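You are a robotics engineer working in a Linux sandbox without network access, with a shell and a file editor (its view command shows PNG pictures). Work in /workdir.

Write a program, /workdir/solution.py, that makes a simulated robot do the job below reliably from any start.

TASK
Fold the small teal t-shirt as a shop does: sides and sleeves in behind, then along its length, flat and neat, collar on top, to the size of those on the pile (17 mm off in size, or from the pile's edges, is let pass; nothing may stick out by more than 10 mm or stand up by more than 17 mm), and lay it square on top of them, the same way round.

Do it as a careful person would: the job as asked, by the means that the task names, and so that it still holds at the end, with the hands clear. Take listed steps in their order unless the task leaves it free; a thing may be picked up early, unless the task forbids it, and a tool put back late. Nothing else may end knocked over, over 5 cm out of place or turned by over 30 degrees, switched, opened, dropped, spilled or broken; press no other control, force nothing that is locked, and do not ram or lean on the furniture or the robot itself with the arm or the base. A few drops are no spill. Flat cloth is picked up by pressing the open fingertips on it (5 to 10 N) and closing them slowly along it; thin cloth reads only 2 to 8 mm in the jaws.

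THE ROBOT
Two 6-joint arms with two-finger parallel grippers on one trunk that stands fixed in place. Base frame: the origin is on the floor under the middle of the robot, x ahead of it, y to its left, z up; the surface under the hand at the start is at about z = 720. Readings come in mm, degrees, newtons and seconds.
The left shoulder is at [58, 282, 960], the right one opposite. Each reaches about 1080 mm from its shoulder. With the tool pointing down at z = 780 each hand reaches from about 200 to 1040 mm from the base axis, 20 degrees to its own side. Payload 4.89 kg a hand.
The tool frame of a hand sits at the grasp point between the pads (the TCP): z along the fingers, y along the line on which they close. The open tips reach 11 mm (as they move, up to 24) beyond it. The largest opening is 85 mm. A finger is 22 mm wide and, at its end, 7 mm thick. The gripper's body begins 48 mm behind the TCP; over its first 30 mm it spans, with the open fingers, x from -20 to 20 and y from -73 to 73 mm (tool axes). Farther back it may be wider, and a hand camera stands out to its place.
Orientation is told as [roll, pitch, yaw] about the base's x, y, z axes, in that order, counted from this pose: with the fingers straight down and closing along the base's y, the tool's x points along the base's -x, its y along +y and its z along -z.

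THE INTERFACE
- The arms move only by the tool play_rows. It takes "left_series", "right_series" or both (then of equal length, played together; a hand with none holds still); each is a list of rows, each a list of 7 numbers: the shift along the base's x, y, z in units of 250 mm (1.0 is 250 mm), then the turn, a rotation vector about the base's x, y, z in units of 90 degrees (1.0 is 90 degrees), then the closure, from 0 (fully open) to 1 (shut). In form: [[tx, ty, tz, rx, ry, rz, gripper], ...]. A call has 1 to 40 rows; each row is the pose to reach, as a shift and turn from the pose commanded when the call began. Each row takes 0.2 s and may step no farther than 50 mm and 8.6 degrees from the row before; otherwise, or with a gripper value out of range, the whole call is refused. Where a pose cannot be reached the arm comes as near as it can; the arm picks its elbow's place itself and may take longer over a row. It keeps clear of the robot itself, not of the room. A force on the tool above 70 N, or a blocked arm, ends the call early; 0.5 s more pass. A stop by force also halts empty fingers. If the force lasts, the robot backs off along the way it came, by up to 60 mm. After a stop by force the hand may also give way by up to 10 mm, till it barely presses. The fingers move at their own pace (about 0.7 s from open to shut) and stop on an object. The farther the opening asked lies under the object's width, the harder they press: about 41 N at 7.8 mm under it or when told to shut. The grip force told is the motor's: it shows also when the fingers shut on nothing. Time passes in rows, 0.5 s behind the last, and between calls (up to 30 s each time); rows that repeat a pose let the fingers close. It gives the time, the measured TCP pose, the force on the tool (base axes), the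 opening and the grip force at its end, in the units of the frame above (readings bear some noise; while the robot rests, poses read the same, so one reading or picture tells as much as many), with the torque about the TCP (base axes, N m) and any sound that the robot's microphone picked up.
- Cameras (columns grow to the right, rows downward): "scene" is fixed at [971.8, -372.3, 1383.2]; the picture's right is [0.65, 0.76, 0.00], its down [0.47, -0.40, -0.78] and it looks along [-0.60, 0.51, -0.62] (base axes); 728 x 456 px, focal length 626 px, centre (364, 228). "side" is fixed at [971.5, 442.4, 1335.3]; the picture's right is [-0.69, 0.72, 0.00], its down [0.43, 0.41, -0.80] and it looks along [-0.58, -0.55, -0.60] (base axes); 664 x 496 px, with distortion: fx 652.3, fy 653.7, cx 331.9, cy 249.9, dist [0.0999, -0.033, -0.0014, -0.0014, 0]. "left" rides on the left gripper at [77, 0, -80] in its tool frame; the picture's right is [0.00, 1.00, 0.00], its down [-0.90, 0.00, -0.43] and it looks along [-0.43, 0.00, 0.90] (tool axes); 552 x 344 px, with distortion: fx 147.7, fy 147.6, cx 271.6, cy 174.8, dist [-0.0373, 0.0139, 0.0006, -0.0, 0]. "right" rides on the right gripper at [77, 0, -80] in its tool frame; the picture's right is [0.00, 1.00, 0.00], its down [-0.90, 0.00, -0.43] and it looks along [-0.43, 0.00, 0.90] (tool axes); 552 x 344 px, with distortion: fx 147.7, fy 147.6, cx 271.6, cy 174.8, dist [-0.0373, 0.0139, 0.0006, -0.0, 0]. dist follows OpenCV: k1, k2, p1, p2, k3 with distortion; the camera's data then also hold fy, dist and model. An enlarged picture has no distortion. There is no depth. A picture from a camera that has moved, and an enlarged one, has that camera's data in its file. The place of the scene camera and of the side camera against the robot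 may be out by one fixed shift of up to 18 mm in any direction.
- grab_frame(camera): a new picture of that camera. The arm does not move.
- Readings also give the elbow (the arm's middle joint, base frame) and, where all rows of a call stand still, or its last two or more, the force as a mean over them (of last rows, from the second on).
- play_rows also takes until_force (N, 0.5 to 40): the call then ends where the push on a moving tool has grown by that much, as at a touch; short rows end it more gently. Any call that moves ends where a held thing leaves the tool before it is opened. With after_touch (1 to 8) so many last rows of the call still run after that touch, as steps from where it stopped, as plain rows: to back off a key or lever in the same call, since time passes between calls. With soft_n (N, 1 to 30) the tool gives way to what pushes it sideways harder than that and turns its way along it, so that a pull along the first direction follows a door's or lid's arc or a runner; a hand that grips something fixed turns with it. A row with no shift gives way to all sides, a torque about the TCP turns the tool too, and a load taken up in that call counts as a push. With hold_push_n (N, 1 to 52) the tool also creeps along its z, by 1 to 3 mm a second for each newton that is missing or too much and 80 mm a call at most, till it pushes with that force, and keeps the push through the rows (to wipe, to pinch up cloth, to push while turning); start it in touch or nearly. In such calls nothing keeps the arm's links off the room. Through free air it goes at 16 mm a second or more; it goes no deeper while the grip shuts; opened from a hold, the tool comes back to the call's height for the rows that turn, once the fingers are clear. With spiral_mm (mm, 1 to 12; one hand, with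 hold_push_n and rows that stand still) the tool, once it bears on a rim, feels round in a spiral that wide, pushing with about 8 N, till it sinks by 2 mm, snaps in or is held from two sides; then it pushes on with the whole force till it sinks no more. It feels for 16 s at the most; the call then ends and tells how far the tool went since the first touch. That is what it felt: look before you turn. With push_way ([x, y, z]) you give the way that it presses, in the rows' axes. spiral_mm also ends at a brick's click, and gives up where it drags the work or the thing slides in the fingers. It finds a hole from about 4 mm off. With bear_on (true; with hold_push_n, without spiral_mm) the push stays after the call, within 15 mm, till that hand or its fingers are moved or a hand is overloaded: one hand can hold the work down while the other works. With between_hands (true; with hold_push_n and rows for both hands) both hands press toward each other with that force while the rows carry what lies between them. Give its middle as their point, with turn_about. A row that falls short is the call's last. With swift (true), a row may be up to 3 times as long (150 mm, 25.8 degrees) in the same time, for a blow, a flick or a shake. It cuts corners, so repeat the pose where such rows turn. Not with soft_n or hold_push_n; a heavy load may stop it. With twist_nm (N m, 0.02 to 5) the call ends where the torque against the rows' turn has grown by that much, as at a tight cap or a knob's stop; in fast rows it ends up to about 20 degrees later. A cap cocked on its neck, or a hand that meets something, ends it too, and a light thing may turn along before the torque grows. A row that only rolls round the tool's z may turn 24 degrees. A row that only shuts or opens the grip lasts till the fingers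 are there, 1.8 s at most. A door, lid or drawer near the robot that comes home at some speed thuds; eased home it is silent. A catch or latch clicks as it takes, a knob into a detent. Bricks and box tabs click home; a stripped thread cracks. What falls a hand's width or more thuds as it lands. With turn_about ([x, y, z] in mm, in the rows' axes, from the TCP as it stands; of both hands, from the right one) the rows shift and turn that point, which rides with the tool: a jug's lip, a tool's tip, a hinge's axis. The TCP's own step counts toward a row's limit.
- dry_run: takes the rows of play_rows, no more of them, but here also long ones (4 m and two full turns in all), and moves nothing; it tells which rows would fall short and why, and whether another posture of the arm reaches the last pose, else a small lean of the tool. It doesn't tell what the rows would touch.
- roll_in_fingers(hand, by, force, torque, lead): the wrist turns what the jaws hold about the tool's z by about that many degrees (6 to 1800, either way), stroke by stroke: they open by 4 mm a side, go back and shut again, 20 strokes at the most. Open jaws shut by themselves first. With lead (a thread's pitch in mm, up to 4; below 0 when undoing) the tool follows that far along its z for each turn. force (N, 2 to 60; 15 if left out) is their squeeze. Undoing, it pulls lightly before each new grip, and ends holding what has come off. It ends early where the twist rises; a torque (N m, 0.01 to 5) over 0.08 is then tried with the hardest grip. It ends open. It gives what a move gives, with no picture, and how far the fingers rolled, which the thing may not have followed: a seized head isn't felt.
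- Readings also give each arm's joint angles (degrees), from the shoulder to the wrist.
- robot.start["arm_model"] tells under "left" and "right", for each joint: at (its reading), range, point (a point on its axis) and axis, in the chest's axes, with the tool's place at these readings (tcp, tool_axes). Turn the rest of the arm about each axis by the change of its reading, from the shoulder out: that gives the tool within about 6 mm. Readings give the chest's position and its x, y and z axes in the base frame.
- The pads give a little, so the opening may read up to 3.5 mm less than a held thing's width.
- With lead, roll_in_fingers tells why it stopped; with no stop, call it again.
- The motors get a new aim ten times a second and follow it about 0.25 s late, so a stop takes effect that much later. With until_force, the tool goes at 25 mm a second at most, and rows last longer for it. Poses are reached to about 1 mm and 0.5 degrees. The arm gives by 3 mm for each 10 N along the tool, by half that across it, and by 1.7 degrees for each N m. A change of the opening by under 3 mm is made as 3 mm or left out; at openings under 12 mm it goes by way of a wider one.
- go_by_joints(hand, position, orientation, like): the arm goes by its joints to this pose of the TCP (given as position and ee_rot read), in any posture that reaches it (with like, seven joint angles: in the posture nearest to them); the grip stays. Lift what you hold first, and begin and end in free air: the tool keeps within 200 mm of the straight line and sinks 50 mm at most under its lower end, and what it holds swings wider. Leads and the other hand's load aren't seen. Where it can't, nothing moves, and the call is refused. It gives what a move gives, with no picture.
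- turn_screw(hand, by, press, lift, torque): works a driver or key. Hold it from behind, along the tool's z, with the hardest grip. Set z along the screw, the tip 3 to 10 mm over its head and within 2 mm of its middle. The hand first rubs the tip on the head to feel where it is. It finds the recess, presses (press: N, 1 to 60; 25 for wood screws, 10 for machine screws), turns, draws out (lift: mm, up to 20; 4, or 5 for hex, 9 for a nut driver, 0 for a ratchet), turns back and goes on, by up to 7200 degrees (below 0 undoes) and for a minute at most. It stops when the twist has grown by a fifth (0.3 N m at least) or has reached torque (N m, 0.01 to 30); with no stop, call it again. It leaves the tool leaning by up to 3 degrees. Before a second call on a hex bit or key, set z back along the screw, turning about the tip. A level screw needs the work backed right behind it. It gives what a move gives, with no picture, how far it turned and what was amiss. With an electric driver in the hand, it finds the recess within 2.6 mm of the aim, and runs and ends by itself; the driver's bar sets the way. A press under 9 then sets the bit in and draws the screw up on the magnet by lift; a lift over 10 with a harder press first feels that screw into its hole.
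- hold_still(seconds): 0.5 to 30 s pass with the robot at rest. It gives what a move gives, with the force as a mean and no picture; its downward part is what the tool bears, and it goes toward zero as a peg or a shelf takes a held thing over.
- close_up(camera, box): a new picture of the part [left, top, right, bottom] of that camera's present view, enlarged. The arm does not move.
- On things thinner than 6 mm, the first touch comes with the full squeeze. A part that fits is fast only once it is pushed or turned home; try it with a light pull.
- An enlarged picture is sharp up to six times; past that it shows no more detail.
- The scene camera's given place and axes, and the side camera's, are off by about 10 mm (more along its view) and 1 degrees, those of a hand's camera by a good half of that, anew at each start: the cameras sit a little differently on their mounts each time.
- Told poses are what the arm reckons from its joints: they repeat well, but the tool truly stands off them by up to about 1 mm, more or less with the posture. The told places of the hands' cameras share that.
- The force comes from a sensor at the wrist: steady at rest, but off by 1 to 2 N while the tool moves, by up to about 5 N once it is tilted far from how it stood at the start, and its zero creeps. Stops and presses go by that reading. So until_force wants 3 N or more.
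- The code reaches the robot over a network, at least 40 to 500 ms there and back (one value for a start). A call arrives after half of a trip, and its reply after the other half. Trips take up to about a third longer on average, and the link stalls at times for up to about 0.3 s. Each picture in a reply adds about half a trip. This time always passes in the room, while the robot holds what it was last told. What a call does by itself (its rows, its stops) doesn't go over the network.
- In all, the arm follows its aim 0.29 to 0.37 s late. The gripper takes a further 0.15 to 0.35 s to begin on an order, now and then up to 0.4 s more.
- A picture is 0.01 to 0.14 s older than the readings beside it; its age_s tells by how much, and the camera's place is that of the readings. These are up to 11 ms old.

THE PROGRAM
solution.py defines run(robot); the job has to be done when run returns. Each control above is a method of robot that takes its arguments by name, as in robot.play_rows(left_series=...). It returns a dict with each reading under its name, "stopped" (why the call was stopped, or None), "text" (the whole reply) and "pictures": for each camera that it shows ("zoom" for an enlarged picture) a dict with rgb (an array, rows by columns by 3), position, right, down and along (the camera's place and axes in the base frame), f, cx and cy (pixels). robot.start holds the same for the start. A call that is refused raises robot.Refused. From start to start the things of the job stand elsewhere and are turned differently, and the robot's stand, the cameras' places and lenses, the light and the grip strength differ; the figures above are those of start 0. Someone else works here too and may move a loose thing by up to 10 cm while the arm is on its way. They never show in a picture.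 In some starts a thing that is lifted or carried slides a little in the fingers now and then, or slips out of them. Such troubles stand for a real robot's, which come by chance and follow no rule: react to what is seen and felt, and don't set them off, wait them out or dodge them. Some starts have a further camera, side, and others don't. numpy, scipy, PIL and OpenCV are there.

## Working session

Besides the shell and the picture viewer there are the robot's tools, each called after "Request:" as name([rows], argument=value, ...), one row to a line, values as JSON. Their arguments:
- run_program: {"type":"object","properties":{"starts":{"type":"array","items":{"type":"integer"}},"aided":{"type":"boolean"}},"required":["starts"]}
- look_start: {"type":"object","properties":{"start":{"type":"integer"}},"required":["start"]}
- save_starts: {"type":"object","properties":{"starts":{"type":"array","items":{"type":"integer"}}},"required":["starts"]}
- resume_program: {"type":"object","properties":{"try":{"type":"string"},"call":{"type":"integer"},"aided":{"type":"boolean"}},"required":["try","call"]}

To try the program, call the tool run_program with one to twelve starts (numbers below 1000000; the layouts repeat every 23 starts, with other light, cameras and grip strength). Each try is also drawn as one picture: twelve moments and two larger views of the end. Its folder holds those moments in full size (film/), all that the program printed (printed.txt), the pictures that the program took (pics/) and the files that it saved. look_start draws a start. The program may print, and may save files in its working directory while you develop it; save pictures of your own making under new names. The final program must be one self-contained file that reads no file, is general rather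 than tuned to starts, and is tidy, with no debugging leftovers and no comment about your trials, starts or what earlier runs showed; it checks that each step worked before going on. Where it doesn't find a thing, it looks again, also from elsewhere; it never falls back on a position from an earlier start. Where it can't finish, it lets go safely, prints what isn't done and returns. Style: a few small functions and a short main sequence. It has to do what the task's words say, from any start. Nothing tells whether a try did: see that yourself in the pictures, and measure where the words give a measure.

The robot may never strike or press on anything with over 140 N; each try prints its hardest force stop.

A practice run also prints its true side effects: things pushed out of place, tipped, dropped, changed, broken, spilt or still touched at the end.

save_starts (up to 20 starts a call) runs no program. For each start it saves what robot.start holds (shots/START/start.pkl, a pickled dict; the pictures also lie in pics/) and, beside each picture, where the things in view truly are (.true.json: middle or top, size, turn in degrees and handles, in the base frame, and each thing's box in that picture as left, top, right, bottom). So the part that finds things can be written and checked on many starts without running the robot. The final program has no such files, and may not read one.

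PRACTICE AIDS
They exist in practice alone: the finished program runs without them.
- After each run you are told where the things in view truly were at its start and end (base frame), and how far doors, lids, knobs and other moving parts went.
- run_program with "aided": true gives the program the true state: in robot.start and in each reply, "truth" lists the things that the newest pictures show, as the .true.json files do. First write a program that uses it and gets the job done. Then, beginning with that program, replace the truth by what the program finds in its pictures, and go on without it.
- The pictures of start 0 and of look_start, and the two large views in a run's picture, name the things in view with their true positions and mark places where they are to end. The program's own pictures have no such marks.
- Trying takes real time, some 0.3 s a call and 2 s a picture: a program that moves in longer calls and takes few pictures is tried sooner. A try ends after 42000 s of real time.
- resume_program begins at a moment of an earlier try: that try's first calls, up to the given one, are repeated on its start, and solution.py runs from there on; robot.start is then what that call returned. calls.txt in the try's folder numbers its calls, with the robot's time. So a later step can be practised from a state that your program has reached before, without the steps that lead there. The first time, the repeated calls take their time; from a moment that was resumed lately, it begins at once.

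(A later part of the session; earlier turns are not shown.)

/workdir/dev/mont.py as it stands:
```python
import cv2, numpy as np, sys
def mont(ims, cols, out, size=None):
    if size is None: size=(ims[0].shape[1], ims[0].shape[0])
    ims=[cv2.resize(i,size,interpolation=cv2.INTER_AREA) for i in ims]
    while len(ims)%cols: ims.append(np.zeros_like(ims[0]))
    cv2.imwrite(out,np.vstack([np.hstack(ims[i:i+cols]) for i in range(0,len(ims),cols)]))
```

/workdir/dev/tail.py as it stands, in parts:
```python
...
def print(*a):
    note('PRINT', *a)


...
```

```bash
cd /workdir/dev; ls ../runs/030_start996/ ../runs/030_start996/film; grep -v "      T " ../runs/030_start996/log.txt | sed -n 20,175p | cut -c1-210
```

```text
../runs/030_start996/:
calls.txt
film
film.png
log.txt
pics
printed.txt
solution.py

../runs/030_start996/film:
00_0s.png
01_20s.png
02_45s.png
03_72s.png
04_94s.png
05_112s.png
06_143s.png
07_175s.png
08_211s.png
09_267s.png
10_314s.png
11_357s.png
   = table_end -527.4058465759178
15 [24s t=22.4] survey>view_from>approach l[250 385 300 0 0 0] F[0.2 0.3 -0.2] w85.3 r[306 -103 350 0 6 3] F[0.0 -0.5 -0.1] w85.3  
16 close_up right survey>view_from
   = pile_height 62.41727250541184
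17 [28s t=25.6] survey>look_at_pile>view_from>approach l[250 385 300 0 0 0] F[-0.2 0.4 -0.1] w85.3 r[306 -233 379 0 1 1] F[-0.5 -0.1 0.4] w85.3  
18 close_up right survey>look_at_pile>view_from
   = look_at_pile Box(centre=([ 305.72, -272.97]), axis=([0.99, 0.17]), length=(227.38611313787436), width=(186.23334099527492))
FRAME [[531.6, 132.1, 720.0], 0.0, {"left": [-3.88, 1.03, -0.92, -0.03, 0.38, -0.1], "right": [-2.96, -3.99, 0.69, 0.13, 0.28, 0.07]}]
   = survey (([271., -84.]), Box(centre=([ 305.72, -356.97]), axis=([0.99, 0.17]), length=(227.38611313787436), width=(186.23334099527492)), (62.41727250541184))
   = hem_place (410, 0)
19 [33s t=30.3] fold>spread>look>view_from>approach l[271 -84 330 0 0 0] F[0.1 0.2 0.2] w85.3 r[250 -385 301 0 0 0] F[-0.5 -0.2 0.2] w85.3  
20 close_up left fold>spread>look>view_from
21 [38s t=34.8] spread>open_up>take_heap>pinch>approach l[267 28 108 -68 3 -7] F[0.2 -0.2 0.2] w45.2 r[342 -169 109 112 -3 8] F[0.2 -0.5 -0.4] w44.7  
22 [48s t=36.6] open_up>take_heap>pinch>touch_down l[267 28 -1 -68 3 -7] F[0.3 0.3 1.0] w45.2 r[342 -169 1 111 -3 8] F[0.1 -0.2 5.3] w44.7  
23 [66s t=37.6] open_up>take_heap>pinch>touch_down l[267 28 -2 -68 3 -7] F[0.6 0.4 3.1] w45.2  
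24 [86s t=38.5] open_up>take_heap>pinch>touch_down l[268 28 -2 -68 3 -7] F[0.5 0.3 4.6] w45.2  
   = touch_down {'left': 4.3999999999999995, 'right': 5.4}
25 [286s t=44.7] fold>spread>open_up>take_heap>pinch l[267 28 12 -68 3 -7] F[0.6 0.3 -0.2] w4.9 r[342 -170 15 111 -3 8] F[0.5 -0.7 -0.3] w6.1  
26 [411s t=49.1] spread>open_up>hang_and_lay l[1 105 450 -90 0 0] F[-0.2 0.3 -0.9] w4.9 r[1 -106 450 90 0 0] F[-0.8 -0.3 -0.4] w6.1  
27 [486s t=52.2] fold>spread>open_up>hang_and_lay l[1 135 449 -90 0 0] F[0.0 -2.0 -0.1] w4.9 r[1 -135 450 90 0 0] F[-0.7 1.7 0.5] w6.1 stopped in row 12 (right hand): the force on the tool change 
28 dry every row is in reach
29 [631s t=57.7] spread>open_up>hang_and_lay l[399 132 9 -90 -7 -1] F[-0.8 -1.4 0.0] w4.9 r[399 -133 9 90 7 11] F[-0.5 1.3 0.1] w4.9  
30 [673s t=59.5] fold>spread>open_up>hang_and_lay l[399 125 9 -90 -6 -1] F[-0.4 0.4 -0.1] w4.9 r[399 -126 8 90 8 11] F[0.0 -0.2 0.2] w4.9  
31 [735s t=62.1] fold>spread>open_up>let_go l[433 126 79 -90 1 -3] F[0.0 -0.1 0.0] w43.5  
32 [824s t=65.8] spread>open_up>look>view_from>approach l[199 125 385 0 0 0] F[-0.1 0.2 -0.2] w85.3  
33 close_up left fold>spread>open_up>look>view_from
   = hem_corners {'left': ([24., 82.]), 'right': ([ 134., -198.])}
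34 [878s t=68.6] fold>spread>open_up>pinch>approach l[246 180 109 0 0 0] F[-0.3 0.2 0.1] w40.0  
35 close_up left spread>open_up>pinch>seen_closely
   = seen_closely Grip(edge=([247., 187.]), outward=([0., 1.]), yaw=0, lean=([0., 0.]))
36 [926s t=70.5] spread>open_up>pinch>touch_down l[246 179 2 0 0 0] F[-1.3 0.2 6.1] w40.3  
   = touch_down {'left': 6.0}
37 [975s t=72.5] fold>spread>open_up>pinch l[246 179 16 0 0 0] F[-0.2 0.0 0.1] w2.3  
38 [1065s t=76.4] open_up>lay_out>hang_and_lay l[-1 185 450 -90 0 0] F[0.0 -0.1 0.0] w2.0 r[-2 -186 450 90 0 0] F[0.0 -0.1 -0.1] w4.9  
39 [1126s t=79.2] fold>spread>open_up>lay_out>hang_and_lay l[-1 207 451 -90 0 0] F[-0.1 -2.3 -0.5] w2.0 r[-1 -208 450 90 0 0] F[-0.2 2.0 -0.1] w4.9 stopped in row 10 (left hand): the force on the tool changed 
40 dry every row is in reach
41 [1243s t=84.3] open_up>lay_out>hang_and_lay l[351 205 8 -90 -15 0] F[-1.6 -0.9 -0.3] w2.0 r[350 -204 9 90 -6 4] F[-0.7 1.5 0.7] w4.9  
42 [1267s t=85.4] fold>spread>open_up>lay_out>hang_and_lay l[350 199 8 -90 -15 0] F[-1.2 0.6 -0.2] w2.0 r[350 -197 8 90 -6 4] F[-0.1 0.3 0.3] w4.9  
43 [1306s t=88.4] fold>spread>open_up>lay_out>let_go l[384 198 157 -90 -7 -1] F[-0.6 1.1 -0.6] w31.9 r[385 -198 158 90 4 8] F[0.1 -0.9 0.0] w31.9  
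44 [1311s t=94.3] fold>spread>look>view_from>approach l[190 0 385 0 0 0] F[-0.2 -0.2 0.0] w85.3 r[250 -385 300 0 0 0] F[-0.2 -0.1 0.2] w85.3  
45 close_up left fold>spread>look>view_from
   = hem_corners {'left': ([ 96., 166.]), 'right': ([  92., -140.])}
46 [1315s t=98.5] fold>spread>turn_by_hem>pinch>approach l[97 -123 109 -91 5 1] F[-0.1 0.1 0.0] w31.6 r[250 -385 300 0 0 0] F[-0.3 -0.2 0.1] w85.3  
47 close_up left spread>turn_by_hem>pinch>seen_closely
   = seen_closely Grip(edge=([  89.21, -124.  ]), outward=([-1.  ,  0.01]), yaw=-90, lean=([0., 0.]))
48 [1328s t=100.4] spread>turn_by_hem>pinch>touch_down l[94 -123 1 -91 5 0] F[-0.7 1.2 5.5] w31.9  
   = touch_down {'left': 5.5}
49 [1355s t=102.3] fold>spread>turn_by_hem>pinch l[93 -123 16 -91 5 0] F[0.1 0.1 -0.4] w2.0  
50 [1407s t=105.9] fold>spread>turn_by_hem l[325 144 120 -6 0 -15] F[0.5 0.5 -0.5] w1.7  
51 [1460s t=109.8] fold>spread>turn_by_hem>view_from>approach r[96 167 150 -90 0 15] F[0.3 -0.7 -0.3] w31.9  
52 close_up right fold>spread>turn_by_hem>view_from
53 [1481s t=111.6] fold>spread>turn_by_hem>pinch>approach r[101 150 109 -91 5 15] F[0.4 0.2 -0.2] w31.9  
54 close_up right spread>turn_by_hem>pinch>seen_closely
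   = seen_closely Grip(edge=([100.79, 144.  ]), outward=([-1.  ,  0.01]), yaw=-90, lean=([ 0., 15.]))
55 [1508s t=113.5] spread>turn_by_hem>pinch>touch_down r[105 150 2 -91 5 15] F[-0.4 -0.9 5.5] w31.9  
   = touch_down {'right': 5.7}
56 [1537s t=115.4] fold>spread>turn_by_hem>pinch r[105 150 16 -91 5 15] F[-0.1 -0.3 -0.3] w2.9  
57 [1619s t=121.6] fold>spread>turn_by_hem l[216 262 450 90 0 0] F[-0.1 0.0 -0.2] w1.7 r[215 32 450 90 18 15] F[-0.4 0.1 -1.1] w2.9  
58 [1654s t=124.6] turn_by_hem>lay_out>hang_and_lay l[1 131 449 90 0 0] F[0.0 0.1 -0.6] w1.7 r[1 -129 450 90 0 0] F[-0.3 -0.2 -0.2] w2.9  
59 [1674s t=127.0] fold>spread>turn_by_hem>lay_out>hang_and_lay l[1 149 450 90 0 0] F[-0.4 -2.5 -0.2] w1.7 r[1 -147 450 90 0 0] F[-0.3 2.2 -0.5] w2.9 stopped in row 9 (left hand): the force on the tool changed 
60 dry every row is in reach
61 [1793s t=132.5] turn_by_hem>lay_out>hang_and_lay l[410 145 7 90 -5 -2] F[-0.4 -0.9 -0.3] w1.7 r[409 -146 9 90 8 11] F[-0.7 1.3 0.7] w2.9  
62 [1843s t=134.3] fold>spread>turn_by_hem>lay_out>hang_and_lay l[409 138 7 90 -5 -2] F[-0.4 0.1 -0.4] w1.7 r[409 -139 9 90 9 11] F[-0.4 0.0 0.3] w2.9  
63 [1897s t=137.1] fold>spread>turn_by_hem>lay_out>let_go l[444 138 158 90 6 -3] F[0.8 0.1 -0.5] w31.6 r[443 -140 158 90 19 16] F[0.3 -0.8 -0.1] w31.6  
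64 [1903s t=143.3] fold>spread>look>view_from>approach l[209 -1 385 0 0 0] F[-0.1 0.5 -0.2] w85.3 r[248 -386 300 0 0 0] F[-0.4 -0.2 -0.5] w84.7  
65 close_up left fold>spread>look>view_from
   = lies_flat True
   = lies_smooth False
   = hem_corners {'left': ([424., 134.]), 'right': ([ 424., -152.])}
66 [1909s t=147.6] fold>spread>lay_by_hem>pinch>approach l[419 112 109 -90 -3 -33] F[1.2 0.8 0.6] w32.5 r[420 -131 110 75 5 38] F[0.8 -0.5 0.0] w32.5  
67 close_up left spread>lay_by_hem>pinch>seen_closely
   = seen_closely Grip(edge=([421., 118.]), outward=([ 1., -0.]), yaw=-90, lean=([0., 0.]))
68 close_up right spread>lay_by_hem>pinch>seen_closely
   = seen_closely Grip(edge=([ 422., -136.]), outward=([ 1., -0.]), yaw=90, lean=([0., 0.]))
69 [1930s t=149.8] spread>lay_by_hem>pinch>touch_down l[417 112 2 -90 -5 -32] F[0.0 -0.1 5.6] w31.9 r[418 -131 2 75 4 36] F[0.1 -0.7 6.2] w32.5  
   = touch_down {'left': 5.0, 'right': 6.2}
70 [2004s t=152.1] fold>spread>lay_by_hem>pinch l[416 111 16 -90 -5 -32] F[0.9 1.0 0.0] w2.0 r[418 -131 17 75 4 36] F[0.0 -0.8 0.9] w2.9  
71 [2166s t=156.7] lay_by_hem>lay_out>hang_and_lay l[0 130 450 -90 0 0] F[-0.2 -0.8 -0.6] w2.0 r[-1 -131 450 90 0 0] F[-0.1 1.3 0.0] w2.9  
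72 [2216s t=158.4] fold>spread>lay_by_hem>lay_out>hang_and_lay l[0 137 449 -90 0 0] F[-0.1 -1.8 -0.5] w2.0 r[0 -139 450 90 0 0] F[-0.7 1.1 0.0] w2.9 stopped in row 5 (left hand): the force on the tool changed  
73 dry every row is in reach
74 [2399s t=163.9] lay_by_hem>lay_out>hang_and_lay l[410 136 9 -90 -5 -2] F[-1.1 -0.6 0.8] w2.0 r[409 -136 9 90 10 11] F[-0.9 0.9 0.9] w2.9  
75 [2474s t=165.8] fold>spread>lay_by_hem>lay_out>hang_and_lay l[410 129 9 -90 -4 -2] F[-0.3 0.5 0.8] w2.0 r[408 -128 8 90 10 12] F[0.1 -0.8 0.2] w2.9  
76 [2551s t=168.8] fold>spread>lay_by_hem>lay_out>let_go l[443 129 158 -90 6 -4] F[0.2 0.3 0.2] w31.9 r[442 -129 159 90 19 16] F[-0.5 -0.1 0.4] w31.9  
77 [2557s t=175.0] fold>spread>look>view_from>approach l[210 0 385 0 0 0] F[-0.2 0.7 -0.5] w85.3 r[248 -385 301 0 0 0] F[-0.2 0.2 0.3] w85.3  
78 close_up left fold>spread>look>view_from
   = lies_flat True
   = lies_smooth True
   = body Box(centre=array([212.   ,  -8.204]), axis=array([-1.   ,  0.006]), length=np.float64(435.0), width=np.float64(316.0)) left 80.6
79 [2562s t=178.2] fold_side>fold_side>fold_edge>pinch>approach l[375 149 109 0 0 -2] F[0.2 0.5 -0.1] w31.6 r[248 -385 301 0 0 0] F[-0.3 -0.2 -0.2] w85.3  
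80 close_up left fold_side>fold_edge>pinch>seen_closely
   = seen_closely Grip(edge=([375.47, 149.02]), outward=([0.01, 1.  ]), yaw=0, lean=([0., 0.]))
81 [2591s t=180.1] fold_side>fold_edge>pinch>touch_down l[375 146 1 0 0 -2] F[-0.3 0.7 4.2] w31.6  
   = touch_down {'left': 4.3}
82 [2638s t=182.2] fold_sides>fold_side>fold_side>fold_edge>pinch l[375 132 17 0 0 -2] F[0.1 0.4 0.1] w2.3  
83 [2679s t=184.2] fold_side>fold_edge>turn_over l[370 -2 16 0 4 24] F[-1.7 -0.2 -0.1] w2.3  
84 [2715s t=186.4] fold>fold_sides>fold_side>fold_side>let_go l[369 -36 86 0 8 22] F[-1.2 -0.4 0.3] w28.4  
85 [2718s t=189.1] fold_side>fold_side>look>view_from>approach l[211 -8 386 0 0 0] F[0.1 0.1 -0.4] w84.7 r[248 -385 301 0 0 0] F[0.1 -0.3 -0.1] w85.3  
86 close_up left fold_sides>fold_side>fold_side>look>view_from
87 [2721s t=192.1] fold_side>fold_side>fold_sleeve>pinch>approach l[135 155 109 0 0 -3] F[-0.2 0.0 -0.4] w31.9 r[248 -385 301 0 0 0] F[-0.2 -0.3 0.1] w85.3  
88 close_up left fold_side>fold_sleeve>pinch>seen_closely
   = seen_closely Grip(edge=([129., 166.]), outward=([0.01, 1.  ]), yaw=0, lean=([0., 0.]))
89 [2742s t=194.0] fold_side>fold_sleeve>pinch>touch_down l[129 161 2 0 0 -3] F[-1.0 0.3 7.1] w32.5  
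   = touch_down {'left': 7.5}
90 [2791s t=195.9] fold_sides>fold_side>fold_side>fold_sleeve>pinch l[128 152 16 0 0 -3] F[0.0 0.3 -0.4] w3.5  
91 [2833s t=197.9] fold_side>fold_sleeve>turn_over l[81 16 24 0 0 0] F[-0.1 0.3 0.0] w3.5  
92 grab_frame left fold>fold_sides>fold_side>fold_side>fold_sleeve>wide_picture
93 [2860s t=199.0] fold_side>fold_side>fold_sleeve l[81 -2 24 0 0 0] F[0.3 0.7 -0.1] w3.5  
94 grab_frame left fold>fold_sides>fold_side>fold_side>fold_sleeve>wide_picture
95 [2916s t=201.1] fold_side>fold_side>fold_sleeve l[81 -6 24 0 0 45] F[-3.2 -0.1 -0.4] w3.2  
96 [2950s t=203.2] fold>fold_sides>fold_side>fold_side>let_go l[81 -40 94 0 0 45] F[-2.9 0.2 -0.2] w28.4  
97 [2952s t=206.0] fold_side>fold_side>look>view_from>approach l[211 -8 385 0 0 0] F[-0.2 0.1 -0.4] w84.7 r[248 -385 301 0 0 0] F[-0.1 -0.3 -0.2] w85.3  
98 close_up left fold_sides>fold_side>fold_side>look>view_from
   = bounds [78, 82, 81, 81, 79, 76]
   = body Box(centre=array([212.   ,  -8.204]), axis=array([-1.   ,  0.006]), length=np.float64(435.0), width=np.float64(316.0)) right 80.6
99 [2957s t=210.6] fold_side>fold_side>fold_edge>pinch>approach l[249 386 300 0 0 0] F[-0.5 0.1 -0.2] w84.7 r[374 -162 109 0 5 2] F[-0.9 -0.7 0.1] w32.5  
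100 close_up right fold_side>fold_edge>pinch>seen_closely
   = seen_closely Grip(edge=([ 374.55, -164.01]), outward=([-0.01, -1.  ]), yaw=0, lean=([0., 0.]))
101 [2972s t=212.5] fold_side>fold_edge>pinch>touch_down r[375 -161 1 0 4 2] F[0.1 -0.5 3.0] w32.5  
102 [2990s t=213.4] fold_side>fold_edge>pinch>touch_down r[375 -161 1 0 4 2] F[-0.6 -0.7 4.1] w32.5  
   = touch_down {'right': 3.9999999999999996}
103 [3027s t=215.4] fold_sides>fold_side>fold_side>fold_edge>pinch r[375 -148 15 0 5 2] F[-0.1 0.0 -0.2] w2.0  
104 [3128s t=220.4] fold_side>fold_edge>turn_over r[368 -18 17 0 30 -6] F[-1.3 -0.3 0.3] w2.0  
105 [3169s t=222.9] fold>fold_sides>fold_side>fold_side>let_go r[369 16 86 0 34 -3] F[-1.0 0.0 -0.5] w28.1  
106 [3172s t=225.9] fold_side>fold_side>look>view_from>approach l[249 385 300 0 0 0] F[-0.3 0.6 0.0] w84.7 r[210 -8 386 0 10 8] F[-0.2 -0.3 -0.2] w84.7  
107 close_up right fold_sides>fold_side>fold_side>look>view_from
108 [3174s t=227.8] fold_side>fold_side>look>view_from>approach l[249 385 300 0 0 0] F[0.2 0.0 -0.4] w84.7 r[121 -8 385 0 0 0] F[-0.1 -0.7 -0.4] w84.7  
109 close_up right fold_sides>fold_side>fold_side>look>view_from
110 [3178s t=230.8] fold_side>fold_side>fold_sleeve>pinch>approach l[249 385 300 0 0 0] F[0.0 -0.1 -0.2] w84.7 r[141 -179 110 0 0 3] F[-0.1 -0.1 0.3] w31.9  
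111 close_up right fold_side>fold_sleeve>pinch>seen_closely
   = seen_closely Grip(edge=([ 130., -198.]), outward=([-0.01, -1.  ]), yaw=0, lean=([0., 0.]))
112 [3197s t=232.8] fold_side>fold_sleeve>pinch>touch_down r[129 -193 2 0 0 3] F[-1.0 -0.9 7.0] w32.5  
   = touch_down {'right': 6.7}
113 [3243s t=234.9] fold_sides>fold_side>fold_side>fold_sleeve>pinch r[128 -183 17 0 0 3] F[-0.2 -0.6 -0.3] w2.9  
114 [3278s t=237.0] fold_side>fold_sleeve>turn_over r[76 -13 25 0 0 0] F[-0.3 -0.8 0.4] w2.9  
115 grab_frame right fold>fold_sides>fold_side>fold_side>fold_sleeve>wide_picture
116 [3307s t=238.1] fold_side>fold_side>fold_sleeve r[75 6 24 0 0 0] F[-0.8 -1.0 0.3] w2.9  
117 grab_frame right fold>fold_sides>fold_side>fold_side>fold_sleeve>wide_picture
118 [3362s t=240.4] fold_side>fold_side>fold_sleeve r[75 7 25 0 4 -40] F[-1.4 -0.1 -0.4] w2.9  
119 [3404s t=243.0] fold>fold_sides>fold_side>fold_side>let_go r[76 41 94 -1 9 -35] F[-1.7 0.1 -0.3] w27.5  
120 [3407s t=246.1] fold_side>fold_side>look>view_from>approach l[249 385 300 0 0 0] F[-0.1 0.2 -0.2] w84.7 r[211 -8 385 0 10 8] F[-0.6 -0.4 -0.2] w84.7  
121 close_up right fold_sides>fold_side>fold_side>look>view_from
122 [3409s t=248.1] fold_side>fold_side>look>view_from>approach l[249 385 300 0 0 0] F[0.0 0.2 0.1] w84.7 r[120 -8 386 0 0 0] F[-0.4 -0.1 0.2] w84.7  
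123 close_up right fold_sides>fold_side>fold_side>look>view_from
   = bounds [84, 82, 81, 79, 79, 70]
   = strip Box(centre=array([206.,  -4.]), axis=array([-1., -0.]), length=np.float64(439.0), width=np.float64(170.0))
124 [3414s t=252.4] fold>strip_in_reach>approach l[400 52 70 -90 0 -9] F[0.4 0.3 0.4] w11.9 r[399 -64 71 90 14 17] F[-0.6 0.2 -0.3] w11.6  
125 [3524s t=260.9] fold>strip_in_reach l[245 63 35 -90 0 -9] F[0.7 0.7 -0.9] w11.9 r[244 -74 36 90 0 9] F[0.0 -0.1 -0.1] w11.6  
126 [3530s t=267.0] fold>strip_in_reach>look>view_from>approach l[206 -4 385 0 0 0] F[0.2 0.0 -0.3] w84.7 r[248 -385 300 0 0 0] F[-0.5 -0.4 -0.3] w85.3  
127 close_up left fold>strip_in_reach>look>view_from
   = strip Box(centre=array([204.,  -4.]), axis=array([-1., -0.]), length=np.float64(439.0), width=np.float64(170.0))
128 [3535s t=270.9] fold>fold_length>pinch>approach l[417 39 109 -75 -2 -26] F[1.9 1.2 0.3] w35.1 r[418 -59 110 60 11 41] F[0.7 -0.9 -0.3] w34.8  
129 close_up left fold>fold_length>pinch>seen_closely
   = seen_closely Grip(edge=([423.,  45.]), outward=([1., 0.]), yaw=(-90.0), lean=([ 0., -9.]))
130 close_up right fold>fold_length>pinch>seen_closely
   = seen_closely Grip(edge=([423., -64.]), outward=([1., 0.]), yaw=(90.0), lean=([-0.,  9.]))
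131 [3554s t=273.1] fold>fold_length>pinch>touch_down l[420 40 3 -75 -2 -26] F[1.2 0.4 6.8] w35.1 r[420 -59 4 60 11 42] F[1.0 -0.4 6.5] w34.8  
```

View /workdir/runs/030_start996/film.png

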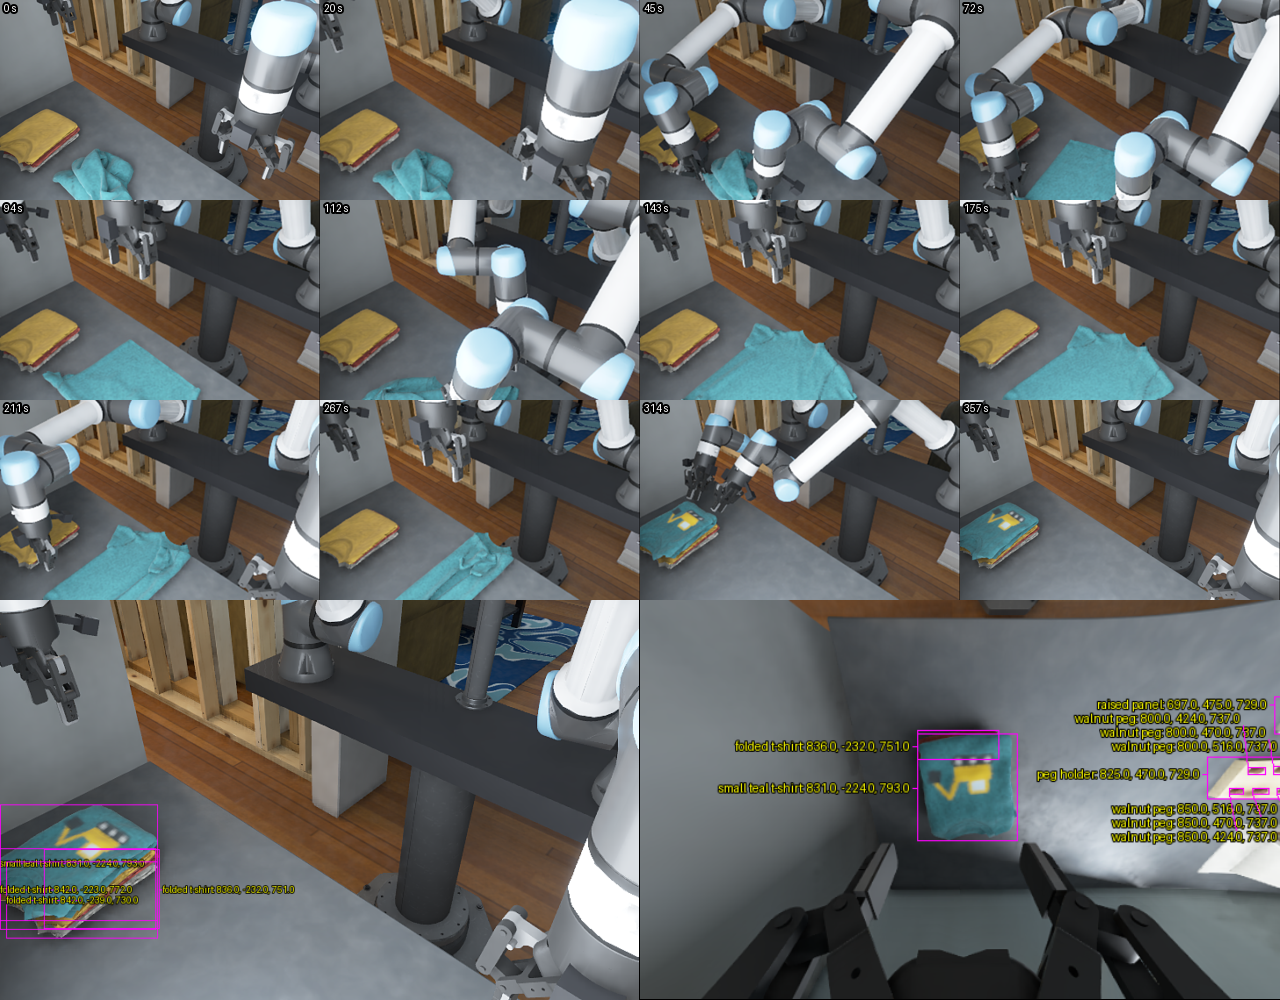

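```bash
cd /workdir/dev; python3 - <<'P'
import cv2,glob
from mont import mont
F=sorted(glob.glob('../runs/030_start996/film/*.png')); ims=[cv2.imread(f) for f in F]; print(ims[0].shape)
H,W=ims[0].shape[:2]
mont([i[int(H*.5):int(H*.92),:int(W*.33)] for i in ims],4,'v.png',(440,360))
P
```

```text
(400, 640, 3)
```

View /workdir/dev/v.png

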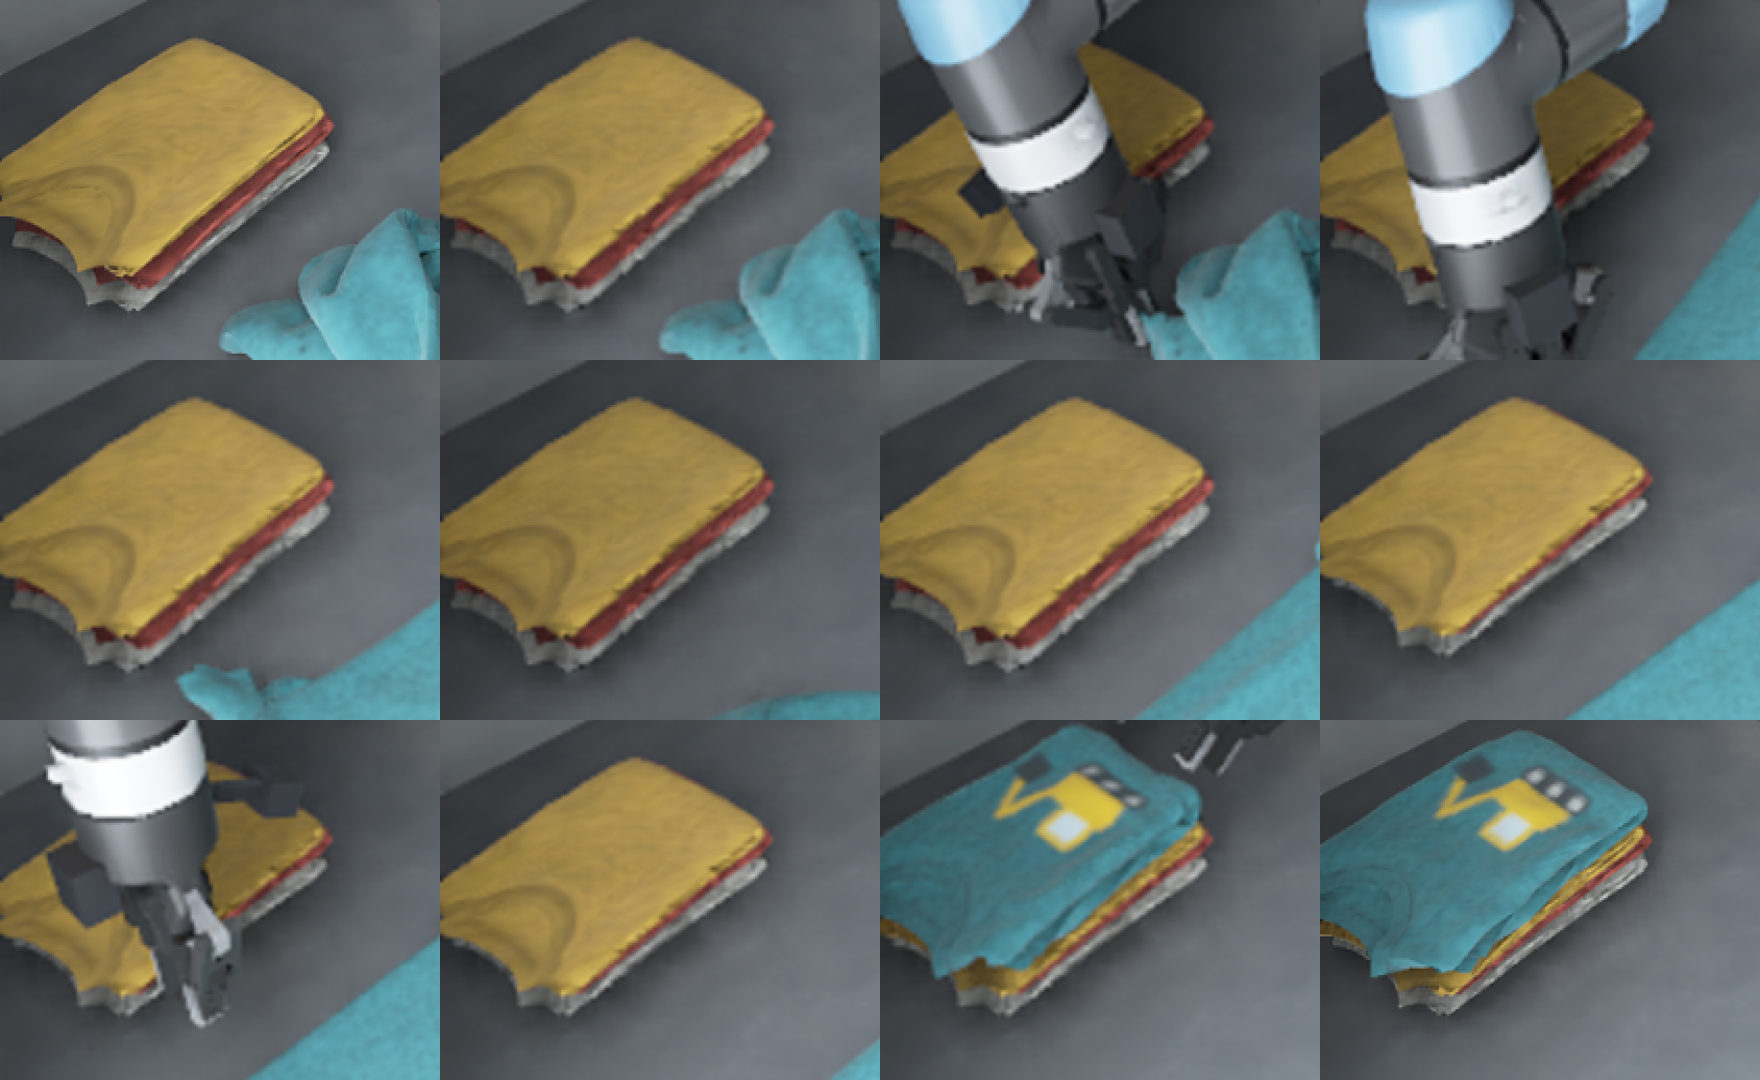

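```bash
cd /workdir/dev; for s in 1007 1030 1053 998; do echo == $s; grep -A12 "stack>stack l" ../runs/030_start$s/log.txt | grep -v "close_up" | tail -12 | cut -c1-200; grep "= packet" ../runs/030_start$s/log.txt | cut -c100-330; done
```

```text
== 1007
      T [[299, -290, 68], [302, -349, 74], [268, -342, 78], [275, -377, 87]] neck [334, -334, 64] open 0.27 top 821.0
146 [4142s t=320.5] pat>pat>approach l[250 385 299 0 11 2] F[-0.7 0.7 -0.5] w85.3 r[172 -359 122 92 -3 0] F[0.1 -0.1 0.0] w45.1  
147 [4214s t=326.1] pat>pat r[305 -354 115 92 0 0] F[0.6 0.0 -0.4] w45.1  
      T [[300, -289, 68], [302, -348, 74], [269, -341, 75], [274, -376, 85]] neck [332, -335, 64] open 0.27 top 821.0
148 [4216s t=328.8] pat>pat>approach l[250 385 300 0 11 2] F[-0.3 0.8 -1.0] w85.3 r[170 -309 121 92 0 0] F[0.9 -0.3 -0.2] w45.1  
149 [4268s t=334.4] pat>pat r[304 -304 114 92 0 0] F[0.3 0.0 -0.4] w45.1  
      T [[301, -288, 67], [302, -348, 74], [269, -341, 75], [274, -376, 85]] neck [333, -334, 64] open 0.27 top 819.0
150 [4271s t=337.3] pat>pat>approach l[250 385 300 0 10 2] F[-1.0 0.6 -0.5] w85.3 r[174 -408 122 92 -3 0] F[1.1 0.0 0.1] w45.1  
151 [4305s t=342.9] pat>pat r[308 -404 115 92 0 0] F[0.4 -0.1 -0.4] w45.1  
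      T [[300, -289, 67], [302, -348, 74], [269, -341, 75], [274, -377, 85]] neck [333, -336, 64] open 0.27 top 819.0
152 [4307s t=345.8] pat>pat>approach l[250 385 300 0 11 2] F[-0.4 0.7 -1.0] w85.3 r[168 -258 122 92 0 0] F[0.5 -0.3 -0.2] w45.1  
153 [4344s t=351.2] pat>pat r[302 -254 115 92 0 0] F[0.2 -0.3 -0.2] w45.1  
ength=np.float64(216.04624791833737), width=np.float64(174.53405460951763)) Box(centre=array([ 245.5727005 , -331.18090967]), axis=array([0.99944491, 0.03331483]), length=np.float64(226.4120410253596), width=np.float64(186.23545080
== 1030
      T [[339, -264, 71], [313, -355, 68], [283, -321, 78], [311, -341, 75]] neck [338, -326, 64] open 0.26 top 828.0
146 [4250s t=336.1] pat>pat>approach l[249 386 300 0 10 2] F[0.4 0.2 0.2] w85.2 r[174 -355 116 92 -3 0] F[-0.7 0.4 0.1] w45.2  
147 [4298s t=342.2] pat>pat r[308 -352 109 92 0 0] F[-0.6 0.2 -0.5] w45.2  
      T [[340, -263, 71], [316, -356, 67], [285, -321, 75], [311, -342, 71]] neck [339, -328, 64] open 0.26 top 817.0
148 [4301s t=345.2] pat>pat>approach l[250 385 300 0 10 2] F[-0.2 1.1 0.1] w85.2 r[172 -305 117 92 -3 0] F[-0.6 0.2 0.3] w45.2  
149 [4337s t=350.9] pat>pat r[307 -302 110 92 0 0] F[-0.9 0.7 -0.4] w45.2  
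      T [[340, -263, 71], [316, -356, 67], [285, -320, 73], [311, -343, 70]] neck [340, -328, 64] open 0.26 top 818.0
150 [4340s t=353.9] pat>pat>approach l[250 385 300 0 10 2] F[-0.5 1.1 0.9] w85.2 r[176 -405 116 92 -3 0] F[-0.3 0.3 -0.4] w45.2  
151 [4375s t=359.8] pat>pat r[310 -401 109 92 0 0] F[-0.6 0.5 0.0] w45.2  
      T [[340, -263, 71], [316, -356, 67], [285, -321, 73], [311, -345, 69]] neck [339, -329, 64] open 0.26 top 817.0
152 [4376s t=362.7] pat>pat>approach l[249 385 300 0 10 2] F[-0.4 0.5 0.4] w85.2 r[171 -256 117 92 0 0] F[-0.8 -0.2 0.0] w45.2  
153 [4421s t=368.3] pat>pat r[305 -251 109 92 0 0] F[-0.4 0.1 0.1] w45.2  
ength=np.float64(217.13203435596432), width=np.float64(161.80613254815975)) Box(centre=array([ 247.76212732, -327.66885217]), axis=array([0.99952697, 0.03075437]), length=np.float64(225.65196359270166), width=np.float64(184.2248828
== 1053
      T [[316, -297, 70], [289, -356, 73], [271, -364, 73], [288, -380, 81]] neck [334, -357, 64] open 0.28 top 820.0
146 [4215s t=329.6] pat>pat>approach l[249 385 300 0 9 2] F[0.6 -0.5 0.1] w84.8 r[172 -357 115 91 -3 0] F[0.1 -0.1 -0.5] w44.7  
147 [4287s t=335.5] pat>pat r[306 -354 108 91 0 0] F[0.4 -0.1 -0.4] w44.7  
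      T [[317, -297, 69], [291, -355, 72], [271, -363, 72], [290, -379, 80]] neck [333, -358, 64] open 0.28 top 817.0
148 [4289s t=338.4] pat>pat>approach l[249 385 300 0 9 2] F[0.9 -1.3 -0.1] w84.8 r[171 -308 116 91 -3 0] F[0.3 -0.7 -0.3] w44.7  
149 [4327s t=344.1] pat>pat r[305 -304 109 91 0 0] F[0.4 -0.1 -0.8] w44.7  
      T [[318, -298, 65], [291, -355, 72], [271, -363, 72], [290, -379, 80]] neck [335, -358, 64] open 0.28 top 816.0
150 [4329s t=346.9] pat>pat>approach l[249 385 300 0 9 2] F[1.1 -1.2 -0.1] w84.8 r[173 -406 116 91 -3 0] F[0.5 0.0 -0.9] w44.7  
151 [4368s t=353.1] pat>pat r[307 -404 109 91 0 0] F[0.9 0.1 -0.8] w44.7  
      T [[317, -299, 65], [291, -356, 72], [270, -364, 73], [290, -381, 78]] neck [336, -361, 64] open 0.27 top 814.0
152 [4369s t=355.9] pat>pat>approach l[249 385 300 0 9 2] F[0.8 -0.8 -0.5] w84.8 r[170 -257 116 91 0 0] F[1.0 0.0 -1.0] w44.7  
153 [4411s t=361.4] pat>pat r[304 -255 108 91 0 0] F[0.5 -0.8 -1.1] w44.7  
ength=np.float64(215.76499252744847), width=np.float64(173.2372557764335)) Box(centre=array([ 246.04912573, -330.4071607 ]), axis=array([0.99979182, 0.02040391]), length=np.float64(225.91380859570904), width=np.float64(186.08578353
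== 998
149 [4374s t=373.6] pat>pat>approach l[250 386 300 0 0 -12] F[-0.3 -0.9 0.2] w85.0 r[221 -425 117 102 0 -12] F[-0.1 -0.2 -0.1] w45.1  
150 [4427s t=382.7] pat>pat r[353 -398 110 102 -3 -8] F[0.6 -0.4 -0.8] w45.1  
      T [[376, -341, 69], [381, -400, 66], [320, -328, 71], [337, -437, 82]] neck [396, -349, 64] open 0.26 top 816.0
151 [4429s t=385.4] pat>pat>approach l[249 385 300 0 0 0] F[-0.4 -0.5 -0.2] w85.0 r[211 -377 117 102 0 0] F[0.6 -0.3 0.1] w45.1  
152 [4477s t=391.8] pat>pat r[342 -350 109 102 0 0] F[0.8 -0.3 0.3] w45.1  
      T [[377, -341, 68], [381, -400, 66], [321, -328, 72], [337, -437, 82]] neck [396, -349, 64] open 0.27 top 814.0
153 [4479s t=394.5] pat>pat>approach l[249 385 300 0 0 -21] F[-0.7 -1.0 0.6] w85.0 r[231 -475 116 102 0 -21] F[0.1 0.9 -0.4] w45.1  
154 [4538s t=403.0] pat>pat r[362 -448 109 102 0 -21] F[0.4 0.5 -0.7] w45.1  
      T [[377, -341, 68], [381, -399, 66], [321, -328, 71], [337, -436, 78]] neck [395, -352, 64] open 0.27 top 813.0
155 [4540s t=406.1] pat>pat>approach l[250 385 300 0 0 0] F[-0.4 -0.6 -0.3] w85.0 r[201 -328 117 101 0 0] F[0.4 -0.4 0.1] w45.1  
      T [[377, -341, 68], [381, -399, 66], [321, -328, 72], [337, -436, 78]] neck [395, -352, 64] open 0.27 top 813.0
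156 [4586s t=411.4] pat>pat r[333 -301 109 101 0 0] F[0.6 -0.5 -0.1] w45.1  
 length=np.float64(217.46666000407606), width=np.float64(158.05390670255207)) Box(centre=array([ 288.22059264, -385.79081365]), axis=array([0.97982363, 0.1998641 ]), length=np.float64(225.18745660162227), width=np.float64(185.32506
```

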